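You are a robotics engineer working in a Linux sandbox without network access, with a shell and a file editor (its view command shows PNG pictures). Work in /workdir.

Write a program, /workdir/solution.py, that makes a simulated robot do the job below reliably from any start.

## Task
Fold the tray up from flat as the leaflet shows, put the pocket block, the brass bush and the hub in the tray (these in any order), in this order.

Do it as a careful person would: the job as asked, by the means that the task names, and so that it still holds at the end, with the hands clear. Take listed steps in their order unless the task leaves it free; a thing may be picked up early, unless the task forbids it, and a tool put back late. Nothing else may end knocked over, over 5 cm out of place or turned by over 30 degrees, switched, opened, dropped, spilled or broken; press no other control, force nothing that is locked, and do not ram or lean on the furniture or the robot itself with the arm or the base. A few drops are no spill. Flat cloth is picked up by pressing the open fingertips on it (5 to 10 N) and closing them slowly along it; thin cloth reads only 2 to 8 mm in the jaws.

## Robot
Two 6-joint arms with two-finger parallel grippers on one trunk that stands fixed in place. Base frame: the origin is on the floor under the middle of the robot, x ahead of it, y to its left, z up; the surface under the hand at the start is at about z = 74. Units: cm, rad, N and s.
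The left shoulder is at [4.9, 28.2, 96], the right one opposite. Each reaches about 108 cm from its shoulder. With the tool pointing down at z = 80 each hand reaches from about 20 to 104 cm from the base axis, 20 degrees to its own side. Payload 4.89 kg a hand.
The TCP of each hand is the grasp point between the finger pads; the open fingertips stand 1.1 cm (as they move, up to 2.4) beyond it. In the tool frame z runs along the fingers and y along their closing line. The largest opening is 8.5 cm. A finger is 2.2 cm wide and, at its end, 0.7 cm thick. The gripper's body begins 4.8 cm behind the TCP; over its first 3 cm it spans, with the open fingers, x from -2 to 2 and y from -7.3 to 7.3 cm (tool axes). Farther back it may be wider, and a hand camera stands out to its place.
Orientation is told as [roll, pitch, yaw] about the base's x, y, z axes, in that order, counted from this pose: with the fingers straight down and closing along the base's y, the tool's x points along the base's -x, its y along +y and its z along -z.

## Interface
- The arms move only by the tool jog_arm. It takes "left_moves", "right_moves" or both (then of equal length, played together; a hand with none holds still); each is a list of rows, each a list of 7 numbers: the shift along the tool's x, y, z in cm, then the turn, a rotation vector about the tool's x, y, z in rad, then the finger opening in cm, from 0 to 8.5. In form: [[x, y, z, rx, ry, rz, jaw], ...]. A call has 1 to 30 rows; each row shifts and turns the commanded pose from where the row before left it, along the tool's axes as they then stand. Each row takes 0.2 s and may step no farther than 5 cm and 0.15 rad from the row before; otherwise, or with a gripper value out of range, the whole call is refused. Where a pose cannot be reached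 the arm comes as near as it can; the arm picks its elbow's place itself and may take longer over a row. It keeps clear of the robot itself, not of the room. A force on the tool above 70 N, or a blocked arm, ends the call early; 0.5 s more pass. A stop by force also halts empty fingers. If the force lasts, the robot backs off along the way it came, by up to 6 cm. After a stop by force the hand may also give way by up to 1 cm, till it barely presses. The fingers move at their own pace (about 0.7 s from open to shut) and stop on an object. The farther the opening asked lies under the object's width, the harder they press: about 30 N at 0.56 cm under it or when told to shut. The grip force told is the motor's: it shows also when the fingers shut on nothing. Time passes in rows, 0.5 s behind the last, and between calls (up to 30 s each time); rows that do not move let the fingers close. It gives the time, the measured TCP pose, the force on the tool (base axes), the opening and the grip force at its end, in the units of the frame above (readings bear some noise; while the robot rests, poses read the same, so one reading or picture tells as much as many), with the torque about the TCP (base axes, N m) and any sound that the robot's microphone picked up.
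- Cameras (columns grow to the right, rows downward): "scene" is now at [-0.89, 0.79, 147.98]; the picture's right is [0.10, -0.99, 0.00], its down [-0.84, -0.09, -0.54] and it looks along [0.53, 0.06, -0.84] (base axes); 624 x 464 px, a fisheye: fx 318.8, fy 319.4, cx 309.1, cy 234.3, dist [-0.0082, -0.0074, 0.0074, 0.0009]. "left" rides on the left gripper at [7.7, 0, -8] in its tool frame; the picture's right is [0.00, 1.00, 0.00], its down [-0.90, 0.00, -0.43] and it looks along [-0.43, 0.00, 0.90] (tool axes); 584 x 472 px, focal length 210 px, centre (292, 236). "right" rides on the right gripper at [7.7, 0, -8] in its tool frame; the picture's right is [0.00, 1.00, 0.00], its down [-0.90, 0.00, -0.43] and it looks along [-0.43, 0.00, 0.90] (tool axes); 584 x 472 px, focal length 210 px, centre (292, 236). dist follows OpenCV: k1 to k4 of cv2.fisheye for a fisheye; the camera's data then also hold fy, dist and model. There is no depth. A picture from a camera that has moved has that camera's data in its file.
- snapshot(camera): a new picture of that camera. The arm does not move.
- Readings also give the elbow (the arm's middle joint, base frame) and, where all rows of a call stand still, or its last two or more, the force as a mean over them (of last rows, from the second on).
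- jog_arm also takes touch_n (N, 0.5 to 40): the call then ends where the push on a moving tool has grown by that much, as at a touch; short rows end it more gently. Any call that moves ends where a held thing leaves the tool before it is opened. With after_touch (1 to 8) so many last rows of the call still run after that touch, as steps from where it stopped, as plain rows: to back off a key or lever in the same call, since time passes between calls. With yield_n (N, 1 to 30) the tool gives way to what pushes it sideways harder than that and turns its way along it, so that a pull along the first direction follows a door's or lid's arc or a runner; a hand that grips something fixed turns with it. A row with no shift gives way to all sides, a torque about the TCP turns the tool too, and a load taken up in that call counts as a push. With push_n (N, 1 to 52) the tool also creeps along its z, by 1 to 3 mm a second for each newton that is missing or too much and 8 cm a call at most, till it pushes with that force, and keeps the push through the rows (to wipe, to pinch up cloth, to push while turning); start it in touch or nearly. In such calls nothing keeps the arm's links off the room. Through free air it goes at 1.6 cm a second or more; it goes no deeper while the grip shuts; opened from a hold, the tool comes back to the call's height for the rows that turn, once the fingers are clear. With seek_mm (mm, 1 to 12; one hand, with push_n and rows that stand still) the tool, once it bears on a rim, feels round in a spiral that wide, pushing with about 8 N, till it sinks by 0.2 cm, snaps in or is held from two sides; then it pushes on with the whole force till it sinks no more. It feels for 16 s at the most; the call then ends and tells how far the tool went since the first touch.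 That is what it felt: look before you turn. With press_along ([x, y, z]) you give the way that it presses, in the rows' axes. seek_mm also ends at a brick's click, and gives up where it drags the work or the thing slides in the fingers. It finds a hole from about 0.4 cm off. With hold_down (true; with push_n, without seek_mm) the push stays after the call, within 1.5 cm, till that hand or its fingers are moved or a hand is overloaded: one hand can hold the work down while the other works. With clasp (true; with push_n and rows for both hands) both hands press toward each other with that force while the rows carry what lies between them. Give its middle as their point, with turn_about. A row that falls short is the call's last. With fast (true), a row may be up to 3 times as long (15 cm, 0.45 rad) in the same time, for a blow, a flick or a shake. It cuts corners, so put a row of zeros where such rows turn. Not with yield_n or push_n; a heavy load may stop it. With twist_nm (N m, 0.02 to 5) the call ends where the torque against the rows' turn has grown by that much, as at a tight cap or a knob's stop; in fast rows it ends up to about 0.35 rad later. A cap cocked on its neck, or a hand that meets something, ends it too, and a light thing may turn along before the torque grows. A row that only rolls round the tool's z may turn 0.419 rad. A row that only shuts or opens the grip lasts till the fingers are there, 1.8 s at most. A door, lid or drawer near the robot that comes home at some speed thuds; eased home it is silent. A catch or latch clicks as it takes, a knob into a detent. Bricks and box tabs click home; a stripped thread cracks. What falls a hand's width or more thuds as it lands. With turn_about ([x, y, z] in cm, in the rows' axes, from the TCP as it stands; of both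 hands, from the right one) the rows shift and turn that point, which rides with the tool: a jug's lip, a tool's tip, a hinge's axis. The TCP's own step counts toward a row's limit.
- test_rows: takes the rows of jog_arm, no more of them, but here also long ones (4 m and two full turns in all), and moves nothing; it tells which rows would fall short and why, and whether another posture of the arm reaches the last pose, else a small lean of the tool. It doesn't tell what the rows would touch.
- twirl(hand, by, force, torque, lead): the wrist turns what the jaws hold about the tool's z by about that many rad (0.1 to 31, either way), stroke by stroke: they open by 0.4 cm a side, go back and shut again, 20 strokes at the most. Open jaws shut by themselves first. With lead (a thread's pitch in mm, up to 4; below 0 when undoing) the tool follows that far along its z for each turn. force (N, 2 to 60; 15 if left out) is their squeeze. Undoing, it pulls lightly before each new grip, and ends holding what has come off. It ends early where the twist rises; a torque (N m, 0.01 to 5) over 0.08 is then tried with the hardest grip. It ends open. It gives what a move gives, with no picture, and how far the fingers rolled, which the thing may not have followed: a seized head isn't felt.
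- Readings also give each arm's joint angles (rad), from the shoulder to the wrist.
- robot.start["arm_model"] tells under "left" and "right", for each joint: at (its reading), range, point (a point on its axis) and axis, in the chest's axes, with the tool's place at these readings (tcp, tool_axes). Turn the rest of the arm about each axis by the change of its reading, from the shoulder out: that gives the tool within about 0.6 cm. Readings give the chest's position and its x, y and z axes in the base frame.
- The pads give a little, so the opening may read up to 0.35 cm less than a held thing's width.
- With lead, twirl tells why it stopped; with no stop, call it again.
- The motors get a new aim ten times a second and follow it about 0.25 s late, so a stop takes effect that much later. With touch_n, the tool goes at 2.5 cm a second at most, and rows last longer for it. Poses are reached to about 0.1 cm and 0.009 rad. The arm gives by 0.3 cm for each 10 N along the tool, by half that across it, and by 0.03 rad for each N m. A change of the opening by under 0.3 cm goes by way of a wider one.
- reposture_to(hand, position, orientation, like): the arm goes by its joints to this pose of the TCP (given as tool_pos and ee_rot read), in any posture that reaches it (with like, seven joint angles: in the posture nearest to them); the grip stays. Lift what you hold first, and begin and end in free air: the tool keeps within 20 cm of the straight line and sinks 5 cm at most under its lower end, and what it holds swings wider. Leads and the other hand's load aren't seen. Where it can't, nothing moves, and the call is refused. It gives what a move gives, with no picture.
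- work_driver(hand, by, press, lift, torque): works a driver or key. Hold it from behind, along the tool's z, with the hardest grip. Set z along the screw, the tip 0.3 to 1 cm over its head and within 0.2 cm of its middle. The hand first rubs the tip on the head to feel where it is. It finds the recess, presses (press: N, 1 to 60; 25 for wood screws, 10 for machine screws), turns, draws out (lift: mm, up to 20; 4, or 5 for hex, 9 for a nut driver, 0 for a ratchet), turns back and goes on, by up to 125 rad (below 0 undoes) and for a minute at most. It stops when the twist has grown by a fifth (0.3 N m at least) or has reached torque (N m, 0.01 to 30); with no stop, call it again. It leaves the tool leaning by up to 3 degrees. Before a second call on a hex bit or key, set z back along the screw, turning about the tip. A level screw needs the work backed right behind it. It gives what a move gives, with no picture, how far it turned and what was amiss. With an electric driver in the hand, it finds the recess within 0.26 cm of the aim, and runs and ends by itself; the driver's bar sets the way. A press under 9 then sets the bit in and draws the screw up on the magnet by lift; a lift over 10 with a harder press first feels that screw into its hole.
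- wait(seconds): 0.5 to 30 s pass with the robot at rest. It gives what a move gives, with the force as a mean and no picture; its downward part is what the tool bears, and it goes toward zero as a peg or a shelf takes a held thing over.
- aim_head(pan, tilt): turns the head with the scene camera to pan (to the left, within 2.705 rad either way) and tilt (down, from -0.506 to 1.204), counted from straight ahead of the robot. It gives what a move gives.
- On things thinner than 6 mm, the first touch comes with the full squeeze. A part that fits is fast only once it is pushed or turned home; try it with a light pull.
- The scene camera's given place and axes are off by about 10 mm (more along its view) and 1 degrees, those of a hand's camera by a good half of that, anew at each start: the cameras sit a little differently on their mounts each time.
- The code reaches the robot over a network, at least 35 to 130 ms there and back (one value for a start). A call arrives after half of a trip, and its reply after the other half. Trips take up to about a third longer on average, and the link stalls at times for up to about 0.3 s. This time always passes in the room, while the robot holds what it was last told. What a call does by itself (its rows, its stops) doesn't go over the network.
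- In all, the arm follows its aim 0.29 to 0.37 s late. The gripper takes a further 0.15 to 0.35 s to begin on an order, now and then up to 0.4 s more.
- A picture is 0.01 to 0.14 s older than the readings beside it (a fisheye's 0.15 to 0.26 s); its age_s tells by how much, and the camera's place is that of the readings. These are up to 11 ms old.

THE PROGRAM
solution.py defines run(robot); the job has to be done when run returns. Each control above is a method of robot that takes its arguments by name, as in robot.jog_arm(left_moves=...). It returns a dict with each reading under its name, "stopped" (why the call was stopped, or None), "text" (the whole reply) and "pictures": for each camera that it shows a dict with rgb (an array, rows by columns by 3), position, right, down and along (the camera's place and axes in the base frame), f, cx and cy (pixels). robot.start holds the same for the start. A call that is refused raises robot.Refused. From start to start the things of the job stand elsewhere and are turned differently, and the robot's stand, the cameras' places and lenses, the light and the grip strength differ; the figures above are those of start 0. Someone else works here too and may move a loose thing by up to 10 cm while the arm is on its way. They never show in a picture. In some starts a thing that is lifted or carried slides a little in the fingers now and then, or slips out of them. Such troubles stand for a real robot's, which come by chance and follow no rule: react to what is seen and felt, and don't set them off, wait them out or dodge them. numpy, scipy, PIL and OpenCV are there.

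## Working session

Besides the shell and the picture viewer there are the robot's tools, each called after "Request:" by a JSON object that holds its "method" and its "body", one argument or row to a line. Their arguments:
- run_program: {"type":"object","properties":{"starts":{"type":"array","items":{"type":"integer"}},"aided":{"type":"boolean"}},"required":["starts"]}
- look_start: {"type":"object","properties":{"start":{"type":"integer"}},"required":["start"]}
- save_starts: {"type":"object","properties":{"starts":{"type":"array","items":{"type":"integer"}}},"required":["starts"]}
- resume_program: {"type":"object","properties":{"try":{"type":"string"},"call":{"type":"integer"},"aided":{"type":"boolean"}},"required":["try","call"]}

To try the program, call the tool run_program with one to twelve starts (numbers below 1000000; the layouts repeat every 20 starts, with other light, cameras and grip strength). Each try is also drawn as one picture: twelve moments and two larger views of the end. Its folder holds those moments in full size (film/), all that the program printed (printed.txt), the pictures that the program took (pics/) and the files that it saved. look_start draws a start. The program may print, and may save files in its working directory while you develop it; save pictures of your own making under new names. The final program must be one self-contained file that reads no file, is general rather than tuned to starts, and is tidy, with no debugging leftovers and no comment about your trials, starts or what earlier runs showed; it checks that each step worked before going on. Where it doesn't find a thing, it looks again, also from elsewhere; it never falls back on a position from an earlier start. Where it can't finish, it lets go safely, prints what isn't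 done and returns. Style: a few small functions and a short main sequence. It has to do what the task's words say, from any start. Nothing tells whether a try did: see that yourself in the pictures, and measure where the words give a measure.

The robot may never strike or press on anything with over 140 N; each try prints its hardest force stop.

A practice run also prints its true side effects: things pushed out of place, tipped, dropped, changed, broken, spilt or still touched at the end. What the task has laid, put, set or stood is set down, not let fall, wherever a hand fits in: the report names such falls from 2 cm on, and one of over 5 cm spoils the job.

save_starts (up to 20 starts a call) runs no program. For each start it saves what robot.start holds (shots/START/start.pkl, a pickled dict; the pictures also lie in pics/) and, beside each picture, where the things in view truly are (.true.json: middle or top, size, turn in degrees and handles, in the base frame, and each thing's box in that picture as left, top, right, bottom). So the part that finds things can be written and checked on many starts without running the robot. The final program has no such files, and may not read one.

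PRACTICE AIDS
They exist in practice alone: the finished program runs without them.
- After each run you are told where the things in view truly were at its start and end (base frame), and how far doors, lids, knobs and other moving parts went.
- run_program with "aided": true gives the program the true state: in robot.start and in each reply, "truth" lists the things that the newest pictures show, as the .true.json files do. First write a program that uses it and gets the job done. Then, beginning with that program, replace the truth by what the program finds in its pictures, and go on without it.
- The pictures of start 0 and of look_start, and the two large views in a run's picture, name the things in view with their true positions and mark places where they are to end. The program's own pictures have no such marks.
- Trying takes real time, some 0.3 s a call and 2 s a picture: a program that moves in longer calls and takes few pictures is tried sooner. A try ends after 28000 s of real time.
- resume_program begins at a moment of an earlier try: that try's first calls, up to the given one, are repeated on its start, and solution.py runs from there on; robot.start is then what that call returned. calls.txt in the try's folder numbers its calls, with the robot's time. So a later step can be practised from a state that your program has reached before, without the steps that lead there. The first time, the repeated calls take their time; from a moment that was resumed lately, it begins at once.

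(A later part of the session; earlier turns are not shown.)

```bash
cd /workdir && cat src/b_parts.py src/d_carry.py src/z_log.py
```

```text
def drum(radius, low, high):
    return np.array([[radius * cosd(a), radius * sind(a), z] for a in range(0, 360, 24) for z in (low, high)])


def grown(mask, size=3):
    return cv2.dilate(mask.astype(np.uint8), np.ones((size, size), np.uint8))


class Part:
    """A loose part: what a camera sees of it, how it is held, and where it goes in the tray."""

    def __init__(self, name, solids, colour, half, width, grip, berth):
        self.name, self.solids, self.colour = name, solids, colour
        self.half, self.width, self.grip, self.berth = np.array(half), width, grip, berth
        self.round = half[0] == half[1]
        self.place = None

    def silhouette(self, view, place):
        return view.paint([place.world(solid) for solid in self.solids])

    def distance(self, points, place=None):
        """How near these points come to the part's footprint."""
        local = np.abs((place or self.place).local(points)[:, :2])
        if self.round:
            return np.linalg.norm(local, axis=1).min() - self.half[0]
        return np.linalg.norm(np.maximum(local - self.half, 0), axis=1).min()

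    def candidates(self, view, table):
        """Blobs of the part's colour on the table or on card, as (how well its shape fits, place)."""
        mask = self.colour(view).astype(np.uint8)
        level = table + np.vstack(self.solids)[:, 2].mean()
        for rim in cv2.findContours(mask, cv2.RETR_EXTERNAL, cv2.CHAIN_APPROX_NONE)[0]:
            if len(rim) < 16 or not view.shows(rim[:, 0]).all():
                continue
            hull = cv2.convexHull(rim)
            shape = cv2.moments(view.ground(hull, level)[:, :2].astype(np.float32))
            if not 3 < shape["m00"] < 90:
                continue
            start = [shape["m10"] / shape["m00"], shape["m01"] / shape["m00"], long_axis(shape)]
            blob = cv2.fillConvexPoly(np.zeros_like(mask), hull, 1)
            around = grown(blob, 11) > grown(blob, 5)

            def overlap(state):
                model = self.silhouette(view, Frame([*state[:2], table], state[2]))
                return cv2.countNonZero(model & blob) / cv2.countNonZero(model | blob)
            if np.hypot(*start[:2]) < 105 and (view.table | view.card)[around].mean() > 0.6 and overlap(start) > 0.4:
                (x, y, yaw), fit = climb(overlap, start, (0.4, 0.4, 0 if self.round else 4), 2)
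                yield fit * cv2.contourArea(rim) / cv2.contourArea(hull), Frame([x, y, table], yaw)

    def spot(self, view, table, least=0.78):
        """Update the part's place if the picture shows it; the farther from its last, the clearer."""
        def worth(candidate):
            fit, place = candidate
            moved = np.linalg.norm(place.origin - self.place.origin) if self.place else 0
            return fit - 0.02 * max(moved - 12, 0)
        best = max(self.candidates(view, table), key=worth, default=None)
        if best is None or worth(best) < least:
            return False
        self.place = best[1]
        return True


def loose_parts():
    def bright(view):
        return (view.light > 1.15) & (np.abs(view.warmth) < 0.25)

    def dark(view):
        return grown((view.light < np.where(view.warmth > -0.17, 0.75, 0.5)) & (view.warmth < 0.17))

    def golden(view):
        return grown((view.yellowness > 0.22) | ((view.light > 1.7) & (view.yellowness > 0.03)))

    block_top = np.array([[x, y, 2.2] for x in (-4, 4) for y in (-2.4, 2.4)])
    return [Part("pocket block", [block_top], bright, half=(4.0, 2.4), width=4.8, grip=0.5, berth=(0, 4.3)),
            Part("hub", [drum(2.7, 0, 0.8), drum(1.45, 0, 2.6)], dark,
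                 half=(2.7, 2.7), width=2.9, grip=1.2, berth=(-2.2, -4.3)),
            Part("brass bush", [drum(1.9, 0, 0.3), drum(1.5, 0, 3.2)], golden,
                 half=(1.9, 1.9), width=3.0, grip=0.8, berth=(3.1, -4.3))]


class Eyes:
    """Takes the pictures, and keeps the places of the tray and the parts up to date."""

    def __init__(self, robot):
        self.robot, self.table, self.mounts = robot, TABLE, {}
        self.tray, self.parts = None, loose_parts()

    def view(self, camera):
        picture = self.robot.snapshot(camera=camera)["pictures"][camera]
        return View(picture, self.table, self.mounts.get(camera, np.zeros(6)))

    def scan(self):
        """Pictures from the head as it turns this way and that."""
        for pan, tilt in ((0, 0.9), (0.45, 0.9), (-0.45, 0.9), (0, 1.15)):
            self.robot.aim_head(pan=pan, tilt=tilt)
            yield self.view("scene")

    def spot_parts(self, view):
        for part in self.parts:
            part.spot(view, self.table)

    def follow_tray(self, hand, kind=None):
        """Update the tray, and hinges of one kind, from a hand's picture; tells if it lay still."""
        tray, before = self.tray, self.tray.state
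        for guides in ([], [hand], [OTHER[hand], hand], ["scene", hand]):
            for guide in guides:
                tray.slide(self.view(guide))
            view = self.view(hand)
            if kind:
                tray.recognise(view, kind, SIDE[hand])
            if fit_tray(tray, view) > 0.8:
                self.spot_parts(view)
                return bool((np.abs(tray.state - before)[:3] < (0.8, 0.8, 4)).all())
            tray.state = before
        raise Trouble("the tray cannot be made out")


# ---------------------------------------------------------------- carrying

CARRY = 7.5  # height of a part's foot on its way over the tray's wall
WORK_AREA = np.array(  # points within a finger's margin of the blank and of where fingers come down beside it
    [[x, y, 0] for x in np.arange(-4.6, 4.7, 1.15) for y in np.arange(-20.5, 21, 1)]
    + [[x, y, 0] for x in np.linspace(-10.3, 10.3, 21) for y in np.arange(-14.5, 15, 1)]
    + [[s * x, s * y, 0] for s in (-1, 1) for x, y in ((12, 0), (13.6, 0), (0, 22.4), (0, 24))])


def upright(origin, yaw):
    """A frame with this heading or the opposite one, whichever keeps the wrist untwisted."""
    return Frame(origin, (yaw + 90) % 180 - 90)


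def gripping(part, place, height, jaw=0.0):
    """The pose that holds a part with its foot this high over a place."""
    return *place.tip([0, 0, height + part.grip], jaw=part.width)[:2], jaw


def holds(arms, hand):
    return arms.aim[hand][2] == 0 and arms.width(hand) > 1.5


def grip_place(eyes, part):
    """The part's place, turned so that the jaws have room beside it."""
    if not part.round:
        return upright(part.place.origin, part.place.yaw)

    def room(place):
        fingers = place.world([[x, y, 0] for x in (-1.1, 1.1) for y in (-3.5, -2, 2, 3.5)])
        walls = np.abs((np.abs(eyes.tray.local(fingers)[:, :2]) - [6.2, 10.6]).max(axis=1)).min()
        others = [other.distance(fingers) for other in eyes.parts if other is not part and other.place]
        return min(walls, 2.5, *others)
    return max((upright(part.place.origin, eyes.tray.yaw + turn) for turn in (0, 90, 45, -45)), key=room)


def search(arms, eyes, part):
    """Look for a part with the head, then with each hand from several places."""
    tray = eyes.tray
    arms.travel({hand: parked(tray, hand) for hand in HANDS})
    if any(part.spot(view, eyes.table) for view in eyes.scan()):
        return
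    for least in (0.78, 0.6):
        for hand in HANDS:
            for x, y in ((50, 36), (58, 22), (58, 4), (42, 12)):
                lookout = Frame([x, tray.origin[1] + y * SIDE[hand], eyes.table], 0)
                arms.travel({hand: lookout.tip([0, 0, 20], jaw=8.5)})
                found = part.spot(eyes.view(hand), eyes.table, least)
                if found:
                    break
            arms.travel({hand: parked(tray, hand)})
            if found:
                return
    raise Trouble(f"the {part.name} is nowhere to be seen")


def hover(arms, eyes, part, hand):
    """Come down over a part in stages, following it by eye; returns where to grip it."""
    height = 11.0
    for _ in range(3 * TRIES):
        place = grip_place(eyes, part)
        arms.travel({hand: gripping(part, place, height, 8.5)})
        if not part.spot(eyes.view(hand), eyes.table, least=0.6):
            part.place = None
            raise Trouble(f"the {part.name} is no longer where it was")
        if np.linalg.norm(part.place.origin - place.origin) > 1.5:
            rise(arms, eyes.tray, hand)
            height = 11.0
        elif height > 6:
            height = 6.0
        else:
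            return grip_place(eyes, part)
    raise Trouble(f"the {part.name} does not lie still")


def pick_up(arms, eyes, part):
    """Take a part with the nearer hand and lift it; returns that hand."""
    if part.place is None:
        search(arms, eyes, part)
    hand = min(HANDS, key=lambda hand: np.linalg.norm(part.place.origin - arms.base[hand]))
    arms.travel({OTHER[hand]: parked(eyes.tray, OTHER[hand])})
    place = hover(arms, eyes, part, hand)
    arms.travel({hand: gripping(part, place, 5.5, part.width + 2.2)})
    if arms.lower(hand, 5.5, force=8, step=0.5) and arms.fingertip(hand)[2] > eyes.table + part.grip + 1:
        raise Trouble(f"the fingers met something on their way to the {part.name}")
    arms.move({hand: arms.shifted(hand, 0, 0.0)}, rows=7)
    if not holds(arms, hand):
        raise Trouble(f"the fingers missed the {part.name}")
    part.place = place
    arms.move({hand: [gripping(part, place, height) for height in (1, CARRY)]}, rows=3, carrying=True)
    if not holds(arms, hand):
        raise Trouble(f"the {part.name} slipped out")
    return hand


def set_down(arms, hand, part, place, tray):
    """Lower a held part onto a place until it bears, then let go and rise."""
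    arms.travel({hand: gripping(part, place, CARRY)}, carrying=True)
    touched = arms.lower(hand, CARRY - 1.8, force=6, step=0.5) or arms.lower(hand, 2.6, force=4)
    if not holds(arms, hand):
        raise Trouble(f"the {part.name} slipped out")
    if not touched or arms.fingertip(hand)[2] > place.origin[2] + part.grip + 2:
        raise Trouble(f"the {part.name} did not come to rest where it should")
    arms.move({hand: arms.shifted(hand, 0, arms.width(hand) + 1.6)}, rows=5)
    part.place = Frame([*place.origin[:2], tray.origin[2]], place.yaw)
    arms.move({hand: [arms.shifted(hand, height * UP) for height in (3, 11)]}, rows=3)


def carry(arms, eyes, part, destination):
    """Move a part to destination(hand); if that fails with the part in hand, put it back."""
    hand = pick_up(arms, eyes, part)
    try:
        set_down(arms, hand, part, destination(hand), eyes.tray)
    except Trouble:
        if holds(arms, hand):
            rise_to = eyes.table + part.grip + CARRY - arms.fingertip(hand)[2]
            arms.move({hand: arms.shifted(hand, rise_to * UP)}, carrying=True)
            set_down(arms, hand, part, part.place, eyes.tray)
        raise
    return hand


def free_spot(eyes, part, hand):
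    """Bare table near a part and clear of the folding."""
    view, work = eyes.view(hand), eyes.tray.world(WORK_AREA)
    bare = view.table | (grown(part.silhouette(view, part.place), 9) > 0)
    around = np.vstack([drum(share * (part.half.max() + 2), 0, 0) for share in (0.3, 0.65, 1)])
    for radius in (4, 6, 9, 12):
        for shift in drum(radius, 0, 0)[::2]:
            place = Frame(part.place.origin + shift, part.place.yaw)
            if part.distance(work, place) > 3.2 and view.sample(bare, place.world(around)).all():
                return place
    raise Trouble(f"there is no room to move the {part.name} aside")


def make_room(arms, eyes):
    """Move aside any part that lies where the fingers or the card have to pass."""
    for part in eyes.parts:
        if part.place and part.distance(eyes.tray.world(WORK_AREA)) < 1.5:
            carry(arms, eyes, part, lambda hand: free_spot(eyes, part, hand))
            withdraw(arms, eyes.tray, *HANDS)


import pickle, sys, traceback
SHORT={'front wall':('wall',-1),'back wall':('wall',1),'left front ear':('ear',-1,1),'left back ear':('ear',1,1),'right front ear':('ear',-1,-1),'right back ear':('ear',1,-1),'left outer wall':('outer',1),'left wall top':('top',1),'left inner wall':('inner',1),'right outer wall':('outer',-1),'right wall top':('top',-1),'right inner wall':('inner',-1)}
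LOG=[]; G={'n':0}; TRACE=open('trace.txt','w')
def fm(v,d): return ' '.join(f'{x:.{d}f}' for x in v)
def say(*a): print(*a,file=TRACE)
def who(): return '/'.join(f.name for f in traceback.extract_stack()[:-2] if f.filename==who.__code__.co_filename and f.name not in('run','persist','move','jog','<lambda>','<genexpr>','<listcomp>','travel','_w'))[-42:]
def things(r):
    tr=r.get('truth',[]); return {t['name']:t for t in (tr if isinstance(tr,list) else tr['things'])}
_jog=Arms.jog
def jog(self,track,**o):
    cmd={h:track[h][-1] if h in track else self.aim[h] for h in HANDS}; c0=self.clicks
    s=_jog(self,track,**o); G['n']+=1
    f=G['eyes'].tray or Frame([0,0,74],0)
    out=f"{G['n']:3d} {self.reply['time']:.0f}s {who()}"
    for h in HANDS:
        F=self.force(h)
        if h in track or np.linalg.norm(F)>3:
            out+=f" |{h[0].upper() if h in track else h[0]} c {fm(f.local(cmd[h][0]+cmd[h][1][:,2]*finger_reach(self.width(h))),2)} t {fm(f.local(self.fingertip(h)),2)} F {fm(F@f.axes,0)} w {self.width(h):.2f}/{self.reply[h+'_gripper_force']:.0f}"
    L=[l for l in self.reply['text'].split('\n') if not l.startswith(('left_','right_','time','chest','head','stopped','truth')) and 'joints allow' not in l]
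    say(out,('STOP '+s[:110]) if s else '',' '.join(L)[:150])
    return s
Arms.jog=jog
def view(self,camera):
    G['eyes']=self; G['n']+=1
    r=self.robot.snapshot(camera=camera); T=things(r); G['T']=T
    LOG.append(dict(n=G['n'],tag=who(),cam=camera,pic=r['pictures'][camera],truth=T,mount=self.mounts.get(camera,np.zeros(6)),state=self.tray and self.tray.state,table=self.table))
    return View(r['pictures'][camera],self.table,self.mounts.get(camera,np.zeros(6)))
Eyes.view=view
_fit=fit_tray
def fit_tray(tray,view):
    q=_fit(tray,view); T=G['T']; t=T.get('tray'); a=tray.angle
    out=f"{G['n']:3d} SEE {who()} q {q:.2f} at {fm(tray.state[:3],1)}"
    if t: out+=f" err {fm(tray.origin[:2]-t['centre'][:2],2)} "+' '.join(f"{v[0][0]}{''.join('+' if x>0 else '-' for x in w[1:])}={a[w]:.0f}/{T['tray '+k]['now']:.0f}" for k,v in SHORT.items() if 'tray '+k in T for w in [v if t['yaw']<0 else (v[0],*[-x for x in v[1:]])] if max(abs(a[w]),T['tray '+k]['now'])>3)
    else: out+=' '+fm(tray.state[3:],0)
    say(out); return q
_spot=Part.spot
def spot(self,view,table,least=0.78):
    ok=_spot(self,view,table,least); t=G['T'].get(self.name)
    if least<0.78 or (ok and t and np.linalg.norm(self.place.origin[:2]-t['centre'][:2])>1):
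        say(f"{G['n']:3d} PART {self.name} {ok} fits {fm(sorted([c[0] for c in self.candidates(view,table)])[::-1][:3],2)}",self.place and fm(self.place.origin[:2],1),t and self.place and f"err {fm(self.place.origin[:2]-t['centre'][:2],2)} yaw {(self.place.yaw-t['yaw']+90)%180-90:.0f} z {t['centre'][2]} tilt {t.get('tilt')}")
    return ok
Part.spot=spot
_run=run
def run(robot):
    for name in ('wait','aim_head'):
        def _w(f=getattr(robot,name),**k): G['n']+=1; return f(**k)
        try: setattr(robot,name,_w)
        except Exception: pass
    try: _run(robot)
    finally:
        say('table',G['eyes'].table,G['eyes'].mounts); TRACE.close(); pickle.dump(LOG,open('log.pkl','wb'))
```

```bash
cd /workdir && cat src/x_exp.py src/x1.py; cat dev/tucks.py; ls runs | tail -20; grep -n "hold_ears\|tuck_flap\|seat_flap\|crease" runs/032_start7/trace.txt | sed -n 1,75p | cut -c1-260
```

```text
import sys
def things(r):
    tr=r.get('truth',[]); return {t['name']:t for t in (tr if isinstance(tr,list) else tr['things'])}
def fm(v,d): return ' '.join(f'{x:.{d}f}' for x in v)
def setup(robot,jaws):
    robot.start.setdefault('chest position',[0,0,96]); robot.start['arm_model']={h:{'point':[[6,42*SIDE[h],0]]} for h in HANDS}
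    arms=Arms(robot)
    for h in HANDS: arms.aim[h]=(*arms.aim[h][:2],jaws.get(h,arms.aim[h][2]))
    return arms
def peek(arms,tray,tag,h='left',name='left',cams=None):
    T={}
    for cam in cams or (OTHER[h],h,'scene'):
        T.update(things(arms.robot.snapshot(camera=cam)))
        keys=[f'tray {name} {k}' for k in('outer wall','wall top','inner wall')]
        if all(k in T for k in keys): break
    o,t,i=[T[k]['now'] if k in T else np.nan for k in keys]
    u=5.1*cosd(o)+0.65*cosd(o+t)+5.1*cosd(o+t+i)
    ex=' '.join(f"{T[k]['now']:.1f}" if k in T else '-' for k in ('tray front wall','tray back wall',f'tray {name} front ear',f'tray {name} back ear'))
    print(f"{tag:7s} {o:.1f} {t:.1f} {i:.1f} u {u:.3f} | {ex} | tip {fm(tray.local(arms.fingertip(h)),2)} F {fm(arms.force(h)@tray.axes,0)} w {arms.width(h):.2f}/{arms.reply[h+'_gripper_force']:.0f} clicks {arms.clicks}")
def run(robot):
    arms=setup(robot,{'left':3.05,'right':6.5}); tray=Frame([42.3,0.5,74],-23.0); hand='left'; s=1
    def at(u, z, jaw): return tray.tip([0, s * (10.85 + u), z], jaw=jaw, spot=(0, -s * jaw / 2))
    def top(z,x=0): return tray.tip([x, 10.3, z], crosswise(hand))
    arms.move({'right': arms.shifted('right', 0.3*UP)}, rows=2)
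    for u, z in ((-2.3, 0.6), (-1.7, 0.65), (-1.2, 0.7), (-0.7,0.7)):
        arms.move({hand: at(u, z, 0.15 - u)}, rows=3)
    peek(arms,tray,f'u{u}')
    for rep in range(2):
        arms.move({hand: arms.shifted(hand, 0, 0.0)}, rows=4); peek(arms,tray,'shut')
        arms.move({hand: arms.shifted(hand, 0,1.3)}, rows=4); peek(arms,tray,'1.3')
    arms.move({hand: [arms.shifted(hand, 0,4),arms.shifted(hand, 9*UP,4)]}, rows=4); peek(arms,tray,'out')
    arms.travel({hand:[top(9),top(6.2)]})
    for z in (5.2,4.7,4.2,3.7):
        arms.move({hand:top(z)},rows=3); peek(arms,tray,f'z{z}')
    arms.move({hand:top(9)},rows=3); peek(arms,tray,'off')

import sys,glob,re
for f in sorted(glob.glob(f'/workdir/runs/{sys.argv[1]}*/trace.txt')):
    L=open(f).read().split('\n'); print(f.split('/')[-2])
    for i,l in enumerate(L):
        if 'tuck_flap' in l and 'tuck_flap' not in L[i+1]:
            h='L' if '|L' in l else 'R'; s='+' if h=='L' else '-'
            j=i
            while 'tuck_flap' in L[j]: j-=1
            own=[re.search(r'\|'+h+r' c (.*?) t (.*?) F (.*?) w (\S+)',x) for x in L[j+1:i+1]]
            own=[m for m in own if m]
            n=int(sys.argv[2]) if len(sys.argv)>2 else 4
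            out=f" {L[j+1].split()[0]:>3s}{h} "+' ; '.join(f"{' '.join(m[2].split()[1:])} F{','.join(m[3].split()[1:])} {m[4]}" for m in own[-1-n:-1])
            if any('click' in x for x in L[j:i+1]): out+=' CLICK'
            for x in L[i+1:i+14]:
                if 'SEE' in x:
                    out+=' => '+' '.join(re.findall(r'[oti]\%s=\S+/(\S+)'%s,x))
                    if 'review' in x: break
                if 'seat_flap' in x and ' 4.00 t' in x: m=re.search(r'\|'+h+r' c (.*?) t (.*?) F (.*?) w',x); out+=f" seat {m[2].split()[2]} {x.count('click')}"
                if 'tuck' in x: break
            print(out)
028_start8
029_start10
029_start12
029_start13
029_start14
029_start7
029_start8
030_start8
031_start8
032_start12
032_start13
032_start15
032_start19
032_start7
032_start8
033_start7
034_start7
035_start7
036_start7
037_start7
116:127 286s lock_end/hold_ears |R c -0.00 -10.70 9.00 t -0.17 -10.75 8.94 F 0 -1 0 w 8.54/0  
117:128 SEE lock_end/hold_ears/follow_tray q 0.97 at 42.3 0.6 -22.8 err 0.03 0.06 w-=76/75 w+=78/77 e++=89/89 e--=88/89 e+-=88/89 o+=47/48 i+=25/23
118:129 288s lock_end/hold_ears |R c -0.00 -10.70 6.20 t -0.17 -10.69 6.19 F 0 0 -0 w 8.54/0  
119:130 294s lock_end/hold_ears |R c -0.00 -10.70 4.37 t 0.24 -10.71 4.70 F 1 -2 8 w 5.87/1  
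120:131 301s lock_end/hold_ears |R c -0.00 -10.70 4.53 t 0.19 -10.70 4.85 F -0 -1 6 w 6.64/0  
121:132 SEE lock_end/hold_ears/follow_tray q 0.73 at 42.4 0.5 -22.6 err 0.07 -0.08 w-=83/89 w+=91/90 e++=89/89 e--=88/90 e+-=88/90 o+=46/48 i+=24/23
122:134 SEE lock_end/hold_ears/follow_tray q 0.96 at 42.4 0.6 -22.7 err 0.06 -0.03 w-=89/89 w+=91/90 e++=89/89 e--=88/90 e+-=88/90 o+=47/48 i+=25/23
123:135 306s lock_end/crease_flap |L c -0.00 19.30 5.45 t -0.08 19.27 5.41 F 1 0 1 w 0.00/22 |r c -0.05 -10.72 4.53 t 0.17 -10.74 4.84 F 1 -0 6 w 6.64/1  
124:136 311s lock_end/crease_flap |L c -0.00 10.25 5.42 t 0.21 10.26 5.82 F -1 -1 10 w 0.00/17 |r c -0.05 -10.72 4.53 t 0.16 -10.76 4.84 F 1 0 5 w 6.64/1  
125:137 313s lock_end/crease_flap |L c 0.00 10.14 5.12 t 0.20 10.08 5.70 F -3 -1 14 w 0.00/17 |r c -0.05 -10.72 4.53 t 0.16 -10.76 4.84 F 1 -0 5 w 6.64/0  
126:138 314s lock_end/crease_flap |L c 0.00 10.10 4.70 t 0.22 10.02 5.37 F -4 -0 18 w 0.00/17 |r c -0.05 -10.72 4.53 t 0.15 -10.76 4.84 F -0 -1 6 w 6.64/1  
127:139 316s lock_end/crease_flap |L c -0.00 10.09 4.57 t 0.22 9.97 5.25 F -2 1 18 w 0.00/17 |r c -0.05 -10.72 4.53 t 0.15 -10.76 4.84 F 0 -1 6 w 6.64/1  
128:141 322s lock_end/crease_flap |L c -0.00 14.95 9.00 t 0.09 14.98 8.90 F 0 -0 -0 w 0.00/21 |r c -0.05 -10.72 4.53 t 0.17 -10.75 4.84 F 0 -0 6 w 6.64/2  
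132:145 329s lock_end/tuck_flap |L c -0.00 16.10 11.01 t 0.02 16.07 11.02 F -0 -0 -1 w 6.55/0 |r c 0.02 -10.62 4.53 t 0.23 -10.65 4.83 F -0 -2 5 w 6.64/1  
133:146 332s lock_end/tuck_flap |L c -0.00 10.67 4.39 t -0.03 10.62 4.46 F -0 1 1 w 6.55/0 |r c 0.02 -10.62 4.53 t 0.23 -10.65 4.83 F 0 -1 5 w 6.64/2  
134:147 334s lock_end/tuck_flap |L c -0.00 9.04 4.16 t -0.00 9.01 4.25 F 1 1 -0 w 3.85/1 |r c 0.02 -10.62 4.53 t 0.24 -10.66 4.83 F 0 -1 5 w 6.64/1  
135:148 335s lock_end/tuck_flap |L c -0.00 9.20 3.50 t 0.08 9.14 3.73 F 0 1 -0 w 3.62/1 |r c 0.02 -10.62 4.51 t 0.24 -10.64 4.94 F 1 -1 4 w 6.54/0 STOP stopped in row 3 (left hand): the held thing left the tool; the commanded pose is now the measured one 
136:149 337s lock_end/tuck_flap |L c -0.00 9.20 3.50 t -0.01 9.20 3.54 F 1 -0 1 w 3.62/1 |R c 0.02 -10.62 4.55 t 0.07 -10.53 4.75 F 1 -2 9 w 6.70/3  
137:150 338s lock_end/tuck_flap |L c -0.00 9.45 2.80 t 0.01 9.46 2.97 F -1 0 -1 w 3.09/1 |r c 0.02 -10.62 4.52 t 0.08 -10.52 4.83 F 0 -1 5 w 6.58/0 STOP stopped in row 3 (left hand): the held thing left the tool; the commanded pose is now the measured one 
138:151 339s lock_end/tuck_flap |L c -0.00 9.45 2.80 t 0.06 9.49 2.93 F 1 1 3 w 3.09/1 |R c 0.02 -10.62 4.55 t 0.07 -10.56 4.77 F 2 -0 9 w 6.68/2  
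139:152 340s lock_end/tuck_flap |L c -0.00 9.47 1.70 t 0.11 9.48 1.96 F -0 1 3 w 3.09/2 |r c 0.02 -10.62 4.55 t 0.06 -10.57 4.77 F 1 1 9 w 6.68/2  
140:153 342s lock_end/tuck_flap |L c -0.00 9.47 0.70 t 0.12 9.46 0.86 F -1 1 2 w 3.09/1 |r c 0.02 -10.62 4.55 t 0.06 -10.57 4.77 F 1 0 8 w 6.68/2  
141:154 344s lock_end/tuck_flap |L c 0.00 9.77 0.81 t 0.03 9.69 0.90 F 1 -1 0 w 2.60/5 |r c 0.02 -10.62 4.55 t 0.07 -10.61 4.76 F 1 -1 8 w 6.68/2  
142:155 345s lock_end/tuck_flap |L c -0.00 10.07 0.90 t 0.03 9.95 0.98 F -0 -2 -0 w 2.15/8 |r c 0.02 -10.62 4.55 t 0.06 -10.60 4.76 F 1 1 8 w 6.68/2  
143:156 347s lock_end/tuck_flap |L c -0.00 10.32 0.95 t 0.01 10.25 0.96 F 0 -2 -1 w 1.65/8 |r c 0.02 -10.62 4.55 t 0.07 -10.58 4.76 F 0 1 8 w 6.68/2  
144:157 349s lock_end/tuck_flap |L c -0.00 10.57 0.95 t -0.04 10.51 1.01 F -1 -0 -1 w 0.91/17 |r c 0.02 -10.62 4.55 t 0.06 -10.61 4.75 F 1 -0 8 w 6.68/2  
145:158 350s lock_end/tuck_flap |L c -0.00 10.57 0.95 t -0.02 10.50 1.01 F 0 -1 -1 w 0.91/16 |r c 0.02 -10.62 4.55 t 0.06 -10.60 4.75 F 1 0 8 w 6.68/2  
146:159 352s lock_end/tuck_flap |L c -0.00 10.57 0.95 t -0.03 10.52 1.01 F -0 0 0 w 0.98/5 |r c 0.02 -10.62 4.55 t 0.05 -10.59 4.75 F 0 1 8 w 6.68/2  
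147:160 354s lock_end/tuck_flap |L c -0.00 10.57 0.05 t 0.05 10.52 0.45 F 1 2 8 w 0.93/5 |r c 0.02 -10.62 4.55 t 0.06 -10.59 4.75 F 1 0 8 w 6.68/2  
148:161 357s lock_end/tuck_flap |L c -0.00 10.57 9.19 t 0.03 10.48 9.33 F 1 0 -0 w 4.00/0 |r c 0.02 -10.62 4.55 t 0.05 -10.59 4.75 F 0 0 8 w 6.68/2  
152:165 364s lock_end/seat_flap |L c -0.00 10.30 6.20 t -0.06 10.61 6.07 F 0 -1 -0 w 0.00/20 |r c 0.14 -10.59 4.55 t 0.18 -10.57 4.74 F 1 0 6 w 6.68/1  
153:166 368s lock_end/seat_flap |L c -0.00 10.30 4.00 t 0.09 10.30 5.56 F -10 6 40 w 0.00/17 |r c 0.14 -10.59 4.55 t 0.12 -10.58 4.76 F 1 0 8 w 6.68/1  
154:167 369s lock_end/seat_flap |L c -0.00 10.30 9.00 t 0.08 10.21 8.99 F -0 -1 0 w 0.00/21 |r c 0.14 -10.59 4.55 t 0.15 -10.58 4.75 F 0 -1 8 w 6.68/2  
162:175 385s lock_end/hold_ears |R c 0.00 -10.70 9.00 t -0.13 -10.66 8.96 F -0 0 0 w 8.52/0  
163:176 SEE lock_end/hold_ears/follow_tray q 1.00 at 42.2 0.5 -22.9 err -0.08 0.02 w-=91/90 w+=92/92 e++=89/90 e--=88/89 e+-=88/90 o+=90/90 t+=90/70 i+=90/107
164:177 387s lock_end/hold_ears |R c 0.00 -10.70 6.20 t 0.02 -10.70 6.19 F 0 -0 -0 w 8.52/0  
165:178 392s lock_end/hold_ears |R c 0.00 -10.70 4.55 t -0.04 -10.58 4.89 F -0 -2 0 w 6.60/2 STOP stopped in row 14 (right hand): the held thing left the tool; the commanded pose is now the measured one 
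166:179 393s lock_end/hold_ears |L c 3.05 11.97 15.03 t 3.05 11.96 15.04 F -1 0 -0 w 0.00/21 |R c 0.00 -10.70 4.38 t 0.05 -10.63 4.79 F -2 -1 8 w 5.94/2  
167:180 396s lock_end/hold_ears |R c 0.00 -10.70 4.54 t 0.01 -10.68 4.83 F -1 -2 8 w 6.65/3  
168:181 SEE lock_end/hold_ears/follow_tray q 1.00 at 42.6 0.4 -22.6 err 0.06 -0.01 w-=92/92 w+=93/91 e++=89/90 e--=88/89 e+-=88/90 o+=90/90 t+=90/70 i+=90/106
169:182 398s lock_end/tuck_flap |L c 0.00 16.10 11.02 t 0.08 16.11 11.07 F -0 0 0 w 6.58/0 |r c -0.43 -10.71 4.54 t -0.42 -10.68 4.83 F 0 -2 8 w 6.65/3  
170:183 401s lock_end/tuck_flap |L c 0.00 10.67 4.40 t -0.15 10.66 4.38 F -0 0 0 w 6.58/0 |r c -0.43 -10.71 4.54 t -0.44 -10.68 4.83 F -1 -0 9 w 6.66/3  
171:184 403s lock_end/tuck_flap |L c -0.00 9.04 4.17 t -0.09 9.09 4.10 F -0 -0 0 w 4.03/0 |r c -0.43 -10.71 4.54 t -0.43 -10.67 4.83 F -1 -0 9 w 6.67/3  
172:185 405s lock_end/tuck_flap |L c -0.00 9.20 3.50 t -0.09 9.19 3.54 F 0 1 -0 w 3.64/0 |r c -0.43 -10.71 4.54 t -0.43 -10.67 4.83 F -2 -1 9 w 6.67/3  
173:186 407s lock_end/tuck_flap |L c -0.00 9.45 2.80 t -0.06 9.42 2.78 F -0 1 1 w 3.15/0 |r c -0.43 -10.71 4.54 t -0.43 -10.67 4.83 F -1 -1 9 w 6.67/3  
174:187 409s lock_end/tuck_flap |L c -0.00 9.47 1.70 t -0.08 9.52 1.64 F 0 -0 -0 w 3.08/0 |r c -0.43 -10.71 4.54 t -0.43 -10.67 4.83 F 0 -1 9 w 6.67/3  
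175:188 410s lock_end/tuck_flap |L c -0.00 9.47 0.70 t -0.13 9.50 0.61 F 1 1 0 w 3.08/0 |r c -0.43 -10.71 4.54 t -0.43 -10.67 4.83 F -0 -0 9 w 6.67/3  
176:189 411s lock_end/tuck_flap |L c 0.00 9.78 0.80 t -0.09 9.82 0.81 F 0 -1 1 w 2.47/0 |r c -0.43 -10.71 4.54 t -0.43 -10.67 4.82 F -1 -0 8 w 6.67/2  
177:190 413s lock_end/tuck_flap |L c -0.00 10.08 0.90 t -0.10 10.12 0.88 F -0 0 1 w 1.88/0 |r c -0.43 -10.71 4.54 t -0.43 -10.67 4.82 F -1 -1 8 w 6.67/2  
178:191 415s lock_end/tuck_flap |L c 0.00 10.33 0.95 t -0.11 10.18 0.88 F 0 1 0 w 1.40/0 |r c -0.43 -10.71 4.54 t -0.43 -10.67 4.82 F -0 -0 8 w 6.67/2  
179:192 417s lock_end/tuck_flap |L c -0.00 10.58 0.95 t -0.04 10.49 0.91 F -0 -1 0 w 0.90/3 |r c -0.43 -10.71 4.46 t -0.46 -10.63 4.80 F -3 -0 11 w 6.34/4  
180:193 418s lock_end/tuck_flap |L c -0.00 10.58 0.95 t -0.04 10.49 0.90 F -0 -1 -0 w 0.90/27 |r c -0.43 -10.71 4.50 t -0.40 -10.66 4.84 F 1 0 3 w 6.52/0 STOP stopped in row 1 (right hand): the held thing left the tool; the commanded pose is now the measured o
181:194 420s lock_end/tuck_flap |L c -0.00 10.58 0.95 t -0.02 10.52 0.90 F -2 -4 0 w 0.90/27 |R c -0.43 -10.71 4.54 t -0.46 -10.64 4.77 F 1 1 9 w 6.67/3  
182:195 421s lock_end/tuck_flap |L c -0.00 10.58 0.95 t -0.05 10.54 0.90 F 1 -2 0 w 0.90/5 |r c -0.43 -10.71 4.54 t -0.45 -10.63 4.78 F -1 1 8 w 6.66/2  
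183:196 423s lock_end/tuck_flap |L c -0.00 10.58 0.05 t 0.06 10.53 0.32 F -2 1 7 w 0.90/4 |r c -0.43 -10.71 4.54 t -0.44 -10.64 4.78 F -2 1 8 w 6.66/3  
184:197 426s lock_end/tuck_flap |L c -0.00 10.58 9.19 t 0.02 10.53 9.09 F -1 -0 -0 w 3.98/0 |r c -0.43 -10.71 4.54 t -0.44 -10.65 4.78 F -0 -0 8 w 6.66/3  
188:201 433s lock_end/seat_flap |L c -0.00 10.30 6.20 t 0.05 10.33 6.33 F -0 -0 0 w 0.00/22 |r c -0.48 -10.70 4.54 t -0.49 -10.66 4.78 F -1 1 9 w 6.66/2  
189:202 436s lock_end/seat_flap |L c -0.00 10.30 4.00 t -0.03 10.20 5.51 F -10 -1 43 w 0.00/17 |r c -0.48 -10.70 4.54 t -0.51 -10.66 4.77 F 1 2 7 w 6.66/2  
190:203 438s lock_end/seat_flap |L c -0.00 10.30 9.00 t -0.00 10.35 8.86 F 1 0 -1 w 0.00/22 |r c -0.48 -10.70 4.54 t -0.50 -10.66 4.77 F -1 -0 8 w 6.66/2  
199:212 454s lock_end/hold_ears |R c 0.00 -10.70 9.00 t 0.04 -10.62 9.09 F -0 0 0 w 8.49/0  
200:213 SEE lock_end/hold_ears/follow_tray q 1.00 at 42.6 0.4 -22.8 err -0.00 -0.05 w-=93/92 w+=93/92 e++=89/90 e--=88/89 e+-=88/88 o+=90/90 t+=90/70 i+=90/107
201:214 455s lock_end/hold_ears |R c 0.00 -10.70 6.20 t 0.01 -10.73 6.21 F -0 0 -1 w 8.49/0  
202:215 460s lock_end/hold_ears |R c 0.00 -10.70 4.33 t -0.13 -10.61 4.78 F -0 -0 2 w 5.74/1 STOP stopped in row 14 (right hand): the held thing left the tool; the commanded pose is now the measured one 
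203:216 462s lock_end/hold_ears |L c 3.04 12.05 15.05 t 3.04 12.04 15.07 F 0 1 -0 w 0.00/22 |R c 0.00 -10.70 4.39 t -0.06 -10.58 4.77 F -4 -1 13 w 5.97/5  
204:217 465s lock_end/hold_ears |R c 0.00 -10.70 4.52 t -0.04 -10.60 4.79 F -1 1 9 w 6.58/2  
205:218 SEE lock_end/hold_ears/follow_tray q 1.00 at 43.1 0.3 -21.8 err -0.11 0.06 w-=94/92 w+=91/91 e++=89/90 e--=88/89 e+-=88/89 o+=90/90 t+=90/70 i+=90/106
206:219 466s lock_end/tuck_flap |L c 0.00 16.10 11.00 t 0.04 16.06 11.03 F 0 -1 0 w 6.51/0 |r c -0.68 -10.80 4.52 t -0.70 -10.69 4.79 F -2 1 8 w 6.58/2  
207:220 469s lock_end/tuck_flap |L c 0.00 10.67 4.38 t 0.07 10.73 4.38 F -0 -0 0 w 6.51/0 |r c -0.68 -10.80 4.52 t -0.70 -10.70 4.79 F -1 1 8 w 6.58/3  
208:221 471s lock_end/tuck_flap |L c 0.00 9.04 4.17 t 0.05 9.07 4.16 F 0 -0 -0 w 4.00/0 |r c -0.68 -10.80 4.52 t -0.70 -10.70 4.79 F -1 1 8 w 6.58/4  
209:222 473s lock_end/tuck_flap |L c 0.00 9.20 3.50 t -0.04 9.24 3.44 F 0 -0 -0 w 3.61/0 |r c -0.68 -10.80 4.52 t -0.70 -10.71 4.79 F -1 -1 9 w 6.58/2  
210:223 475s lock_end/tuck_flap |L c -0.00 9.45 2.80 t -0.03 9.47 2.71 F 1 -1 -0 w 3.12/0 |r c -0.68 -10.80 4.52 t -0.69 -10.72 4.79 F -1 0 9 w 6.58/3  
211:224 477s lock_end/tuck_flap |L c -0.00 9.47 1.71 t 0.00 9.60 1.68 F 0 0 0 w 3.12/0 |r c -0.68 -10.80 4.52 t -0.69 -10.72 4.79 F -1 1 9 w 6.58/3  
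212:225 478s lock_end/tuck_flap |L c -0.00 9.47 0.71 t 0.02 9.50 0.65 F -1 1 -0 w 3.12/0 |r c -0.68 -10.80 4.52 t -0.69 -10.72 4.79 F -0 -1 9 w 6.58/4  
213:226 480s lock_end/tuck_flap |L c 0.00 9.78 0.80 t -0.05 9.74 0.79 F -0 0 0 w 2.47/0 |r c -0.68 -10.80 4.52 t -0.69 -10.72 4.79 F -1 -0 8 w 6.58/3  
214:227 481s lock_end/tuck_flap |L c -0.00 10.07 0.90 t -0.08 10.17 0.87 F 1 -1 0 w 1.86/0 |r c -0.68 -10.80 4.52 t -0.70 -10.73 4.79 F -2 -1 8 w 6.58/3  
```

```bash
cd /workdir && ls start0 start0/pics mine | head -50; cat start0/pics/000_scene.true.json 2>/dev/null | head -c 3000; ls shots | head -3
```

```text
mine:
a.png
all_scene.png
m.png
s0.png

start0:
pics

start0/pics:
000_left.json
000_left.png
000_right.json
000_right.png
000_scene.json
000_scene.png
0
1
10
```

```bash
cd /workdir && for r in 033 034 035 036 037; do echo == $r; cat runs/${r}_start7/printed.txt | cut -c1-170; done; python dev/tucks.py 032 2 | cut -c1-200
```

```text
== 033
start   89.4 98.0 45.7 u -3.653 | 91.5 - 89.6 89.6 | tip -0.08 9.36 0.51 F -0 -2 1 w 4.53/0 clicks 0
u-2.3   89.2 97.9 61.0 u -2.476 | 91.5 - 89.5 89.5 | tip -0.03 9.62 0.84 F 1 -5 -2 w 2.73/5 clicks 0
u-1.7   88.7 83.8 82.1 u -1.883 | 91.5 - 89.5 89.5 | tip -0.05 9.93 0.91 F -2 -3 -1 w 2.18/7 clicks 0
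u-1.2   89.0 75.9 94.6 u -1.468 | 91.5 - 89.5 89.5 | tip -0.05 10.13 0.95 F -0 -5 0 w 1.75/11 clicks 0
u-0.7   89.9 69.6 109.6 u -0.680 | 91.7 - 89.6 89.6 | tip -0.11 10.52 0.97 F 0 -2 -1 w 0.95/4 clicks 0
shut    89.9 70.2 109.9 u -0.602 | 91.7 - 89.6 89.6 | tip -0.17 10.58 0.90 F 1 -2 -2 w 0.95/23 clicks 0
light   89.9 70.1 109.6 u -0.638 | 91.7 - 89.6 89.6 | tip -0.13 10.56 0.97 F -1 -3 -1 w 1.00/5 clicks 0
down    90.0 70.1 109.9 u -0.611 | 91.7 - 89.6 89.6 | tip -0.06 10.61 0.69 F -1 -1 -0 w 0.95/5 clicks 0
down    90.0 70.1 109.9 u -0.611 | 91.7 - 89.6 89.6 | tip -0.03 10.61 0.44 F 0 0 1 w 0.95/4 clicks 0
down    90.0 70.1 109.9 u -0.611 | 91.7 - 89.6 89.6 | tip -0.05 10.60 0.35 F -1 -0 5 w 0.95/4 clicks 0
1.15    89.8 69.5 108.7 u -0.768 | 91.7 - 89.6 89.6 | tip -0.09 10.58 0.36 F -0 -1 -0 w 1.16/0 clicks 0
1.6     89.7 69.8 107.3 u -0.867 | 91.8 - 89.6 89.6 | tip -0.04 10.62 0.51 F -1 -0 1 w 1.55/0 clicks 0
4       89.7 69.9 106.9 u -0.894 | 91.8 - 89.6 89.6 | tip -0.01 10.54 0.96 F 0 0 0 w 4.01/0 clicks 0
== 034
u-0.7   89.9 70.0 109.3 u -0.673 | 91.7 91.7 - 89.6 | tip -0.13 10.54 0.94 F 0 -3 -1 w 1.00/4 clicks 0
ease    89.9 70.0 109.3 u -0.673 | 91.7 91.7 - 89.6 | tip -0.12 10.55 0.94 F 0 -3 -2 w 1.00/4 clicks 0
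       2 -2 18
ease    89.9 69.9 109.3 u -0.681 | 91.7 91.7 89.6 89.6 | tip -0.11 10.57 0.95 F -1 -3 -2 w 1.00/4 clicks 0
       3 1 14
ease    89.9 69.9 109.3 u -0.681 | 91.7 91.7 - 89.6 | tip -0.10 10.57 0.96 F -1 -3 -1 w 1.00/4 clicks 0
       2 1 10
ease    89.9 69.9 109.3 u -0.681 | 91.7 91.7 - 89.6 | tip -0.09 10.59 0.96 F -1 -3 -1 w 1.06/4 clicks 0
       2 -1 8
down    89.9 70.1 109.4 u -0.655 | 91.7 91.7 89.6 89.6 | tip -0.10 10.64 0.69 F -0 0 0 w 0.99/2 clicks 0
0.5     89.9 70.4 109.7 u -0.603 | 91.7 91.7 89.6 89.6 | tip -0.11 10.65 0.65 F 0 0 -1 w 0.97/15 clicks 0
down    89.9 70.5 109.5 u -0.612 | 91.7 91.7 89.6 89.6 | tip -0.09 10.63 0.36 F -0 2 -1 w 0.91/14 clicks 0
1.0     89.9 69.9 109.2 u -0.690 | 91.7 91.7 89.6 89.6 | tip -0.07 10.56 0.36 F -1 1 0 w 1.05/2 clicks 0
1.6     89.8 69.9 108.8 u -0.725 | 91.7 91.7 89.6 89.6 | tip 0.01 10.60 0.68 F 0 1 -0 w 1.61/0 clicks 0
== 035
u-0.7   89.9 70.1 109.1 u -0.682 | 91.7 91.7 - 89.6 | tip -0.11 10.54 0.94 F 2 -3 -1 w 1.01/4 clicks 0
ease    89.9 70.2 109.1 u -0.673 | 91.7 91.7 89.6 89.6 | tip -0.12 10.56 0.93 F 0 -2 -2 w 1.01/4 clicks 0
       3 -1 14
ease    89.9 70.2 109.1 u -0.673 | 91.7 91.7 89.6 89.6 | tip -0.10 10.59 0.95 F -0 -3 -2 w 1.01/4 clicks 0
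       2 -0 7
ease    89.9 70.3 109.1 u -0.665 | 91.6 91.7 89.6 89.6 | tip -0.06 10.58 0.89 F 0 0 -1 w 1.01/3 clicks 0
       -0 1 0
ease    89.9 70.3 109.1 u -0.665 | 91.6 91.7 89.6 89.6 | tip -0.06 10.58 0.90 F -0 0 -1 w 1.01/3 clicks 0
       -0 0 -1
down    89.9 70.3 109.3 u -0.647 | 91.6 91.7 89.6 89.6 | tip -0.01 10.48 0.70 F -0 -0 0 w 0.96/2 clicks 0
0.5     90.0 70.6 109.5 u -0.604 | 91.5 91.7 89.6 89.6 | tip -0.01 10.48 0.68 F -1 -0 -1 w 0.90/15 clicks 0
down    90.0 70.7 109.4 u -0.605 | 91.5 91.7 89.6 89.6 | tip -0.08 10.58 0.30 F -0 -1 0 w 0.90/15 clicks 0
1.0     89.7 69.8 107.1 u -0.885 | 83.3 91.5 89.5 89.6 | tip -0.08 10.58 0.31 F -1 -1 4 w 1.17/3 clicks 0
1.6     89.1 72.2 99.5 u -1.351 | 82.9 82.9 89.5 89.5 | tip -0.05 10.50 0.59 F 0 -0 -0 w 1.66/2 clicks 0
out     52.2 52.9 62.1 u -2.017 | 79.2 80.1 85.5 86.0 | tip -0.14 10.63 9.89 F -0 0 0 w 4.06/0 clicks 0
5.54077345190548
seat    52.1 45.5 64.9 u -1.817 | 78.9 80.0 87.4 84.3 | tip -0.02 10.42 8.84 F 0 -0 1 w 0.00/20 clicks 0
== 036
u-1.2   89.0 75.5 95.2 u -1.449 | 91.5 91.5 - - | tip -0.16 10.30 1.61 F 0 -4 -1 w 1.76/11 clicks 0
-1.15   89.0 75.0 96.1 u -1.413 | 91.5 91.5 - - | tip -0.16 10.36 1.51 F 1 -4 0 w 1.72/10 clicks 0
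-1.10   89.1 74.9 96.2 u -1.413 | 91.5 91.5 - - | tip -0.17 10.35 1.41 F -1 -4 -1 w 1.72/10 clicks 0
-1.05   89.1 74.8 96.5 u -1.395 | 91.5 91.5 - - | tip -0.17 10.37 1.33 F -0 -4 -0 w 1.72/10 clicks 0
-1.00   89.1 74.6 96.8 u -1.386 | 91.5 91.5 - - | tip -0.17 10.39 1.21 F -1 -5 0 w 1.67/9 clicks 0
-0.95   89.1 74.1 97.8 u -1.340 | 91.5 91.5 - - | tip -0.10 10.46 1.20 F 0 -7 -0 w 1.64/8 clicks 0
-0.90   89.2 73.7 98.4 u -1.321 | 91.5 91.5 - - | tip -0.13 10.50 1.07 F 0 -7 -0 w 1.60/7 clicks 0
-0.85   89.2 73.4 98.9 u -1.303 | 91.5 91.5 - - | tip -0.13 10.51 1.06 F 0 -7 -0 w 1.60/7 clicks 0
-0.80   89.2 73.2 99.3 u -1.285 | 91.5 91.5 - - | tip -0.05 10.58 0.93 F -1 -5 0 w 1.60/6 clicks 0
-0.75   89.2 72.8 100.2 u -1.239 | 91.5 91.7 - - | tip -0.07 10.60 0.81 F 1 -7 -0 w 1.56/5 clicks 0
-0.70   89.3 72.5 100.6 u -1.230 | 91.5 91.7 - - | tip -0.03 10.65 0.73 F 1 -8 -0 w 1.51/5 clicks 0
-0.65   89.3 72.3 101.2 u -1.194 | 91.7 91.7 - - | tip -0.02 10.69 0.63 F 0 -8 0 w 1.47/4 clicks 0
-0.60   89.3 72.1 101.5 u -1.184 | 91.7 91.7 - - | tip -0.08 10.72 0.55 F 0 -6 1 w 1.47/4 clicks 0
-0.55   89.3 72.0 101.7 u -1.175 | 91.7 91.7 - - | tip 0.01 10.76 0.55 F -0 -7 -0 w 1.42/4 clicks 0
-0.50   89.4 71.9 102.0 u -1.157 | 91.7 91.7 - 89.5 | tip -0.04 10.86 0.39 F -1 -7 -0 w 1.42/4 clicks 0
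pinch   89.9 69.8 108.9 u -0.725 | 91.7 91.7 89.6 89.6 | tip -0.06 10.95 0.50 F 0 7 0 w 1.05/5 clicks 0
out     89.8 70.2 108.6 u -0.718 | 91.7 91.7 89.6 89.6 | tip -0.04 10.74 9.69 F -0 0 0 w 4.06/0 clicks 0
== 037
u-0.7   90.0 69.7 110.0 u -0.636 | 91.7 91.7 89.6 89.6 | tip -0.09 10.52 0.70 F 0 -4 -1 w 0.95/2 clicks 0
shut    89.9 70.1 110.0 u -0.602 | 91.7 91.7 89.6 89.6 | tip -0.15 10.55 0.66 F -1 -3 -2 w 0.94/25 clicks 0
1.3     89.9 69.7 109.0 u -0.725 | 91.7 91.7 89.6 89.6 | tip -0.16 10.68 0.74 F -0 -1 -0 w 1.33/1 clicks 0
shut    89.9 70.4 109.7 u -0.603 | 91.7 91.7 89.6 89.6 | tip -0.18 10.62 0.70 F 0 -3 0 w 0.92/27 clicks 0
1.3     89.8 70.0 108.7 u -0.726 | 91.7 91.8 89.6 89.6 | tip -0.18 10.61 0.70 F 0 0 -0 w 1.31/0 clicks 0
out     89.8 70.1 108.6 u -0.726 | 91.7 91.8 89.6 89.6 | tip 0.07 10.63 9.86 F -1 0 -0 w 4.05/0 clicks 0
z5.2    89.8 70.3 108.5 u -0.718 | 91.7 91.8 89.6 89.6 | tip 0.03 10.32 5.58 F -1 -0 10 w 0.00/17 clicks 0
z4.7    89.7 71.2 107.6 u -0.721 | 91.7 91.8 89.6 89.6 | tip 0.04 10.31 5.55 F -5 -0 21 w 0.00/18 clicks 0
z4.2    89.6 72.2 106.7 u -0.715 | 91.7 91.8 89.6 89.6 | tip 0.05 10.32 5.53 F -8 -3 34 w 0.00/17 clicks 0
z3.7    89.5 73.0 105.8 u -0.727 | 91.7 91.8 89.5 89.5 | tip 0.05 10.34 5.51 F -13 1 49 w 0.00/17 clicks 0
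off     89.6 72.1 106.7 u -0.724 | 91.7 91.8 89.6 89.6 | tip -0.05 10.42 9.03 F -1 -0 -1 w 0.00/20 clicks 0
032_start12
 145L 10.41 0.96 F-4,1 0.93/8 ; 10.43 0.51 F-4,11 0.93/10 => 90 70 109 seat 5.52 0 => 90 72 107
 181L 10.41 0.92 F-4,-0 0.90/8 ; 10.44 0.52 F-3,10 0.90/10 CLICK => 90 80 99 seat 5.35 0 => 90 91 88
 247R -10.55 1.02 F2,-0 0.98/8 ; -10.57 0.59 F-1,12 0.92/11 CLICK => 90 80 98 seat 5.34 0 => 90 93 86
032_start13
 145L 10.48 0.90 F-1,1 0.92/4 ; 10.49 0.48 F-1,7 0.92/5 => 90 71 108 seat 5.51 0 => 90 72 106
 181L 10.44 1.03 F-1,1 0.94/4 ; 10.45 0.61 F-2,8 0.94/5 CLICK => 90 80 99 seat 5.36 0 => 89 88 91
 246R -10.55 0.95 F2,-0 0.92/14 ; -10.54 0.67 F-0,15 0.92/14 => 90 79 100 seat 5.31 2 => 89 91 88
032_start15
032_start19
032_start7
 145L 10.52 1.01 F0,0 0.98/5 ; 10.52 0.45 F2,8 0.93/5 => 90 70 108 seat 5.56 0 => 90 70 107
 182L 10.54 0.90 F-2,0 0.90/5 ; 10.53 0.32 F1,7 0.90/4 => 90 70 109 seat 5.51 0 => 90 70 107
 219L 10.52 0.95 F-2,-0 0.94/4 ; 10.54 0.31 F-3,8 0.94/5 => 90 71 108 seat 5.50 0 => 90 73 106
 255L 10.63 0.87 F-3,0 0.96/5 ; 10.66 0.32 F-3,8 0.96/4 => 90 77 102 seat 5.32 2 => 90 92 87
 354R -10.45 0.88 F1,-0 0.90/5 ; -10.45 0.34 F3,7 0.90/5 CLICK => 90 81 98 seat 5.33 0 => 90 92 87
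032_start8
```

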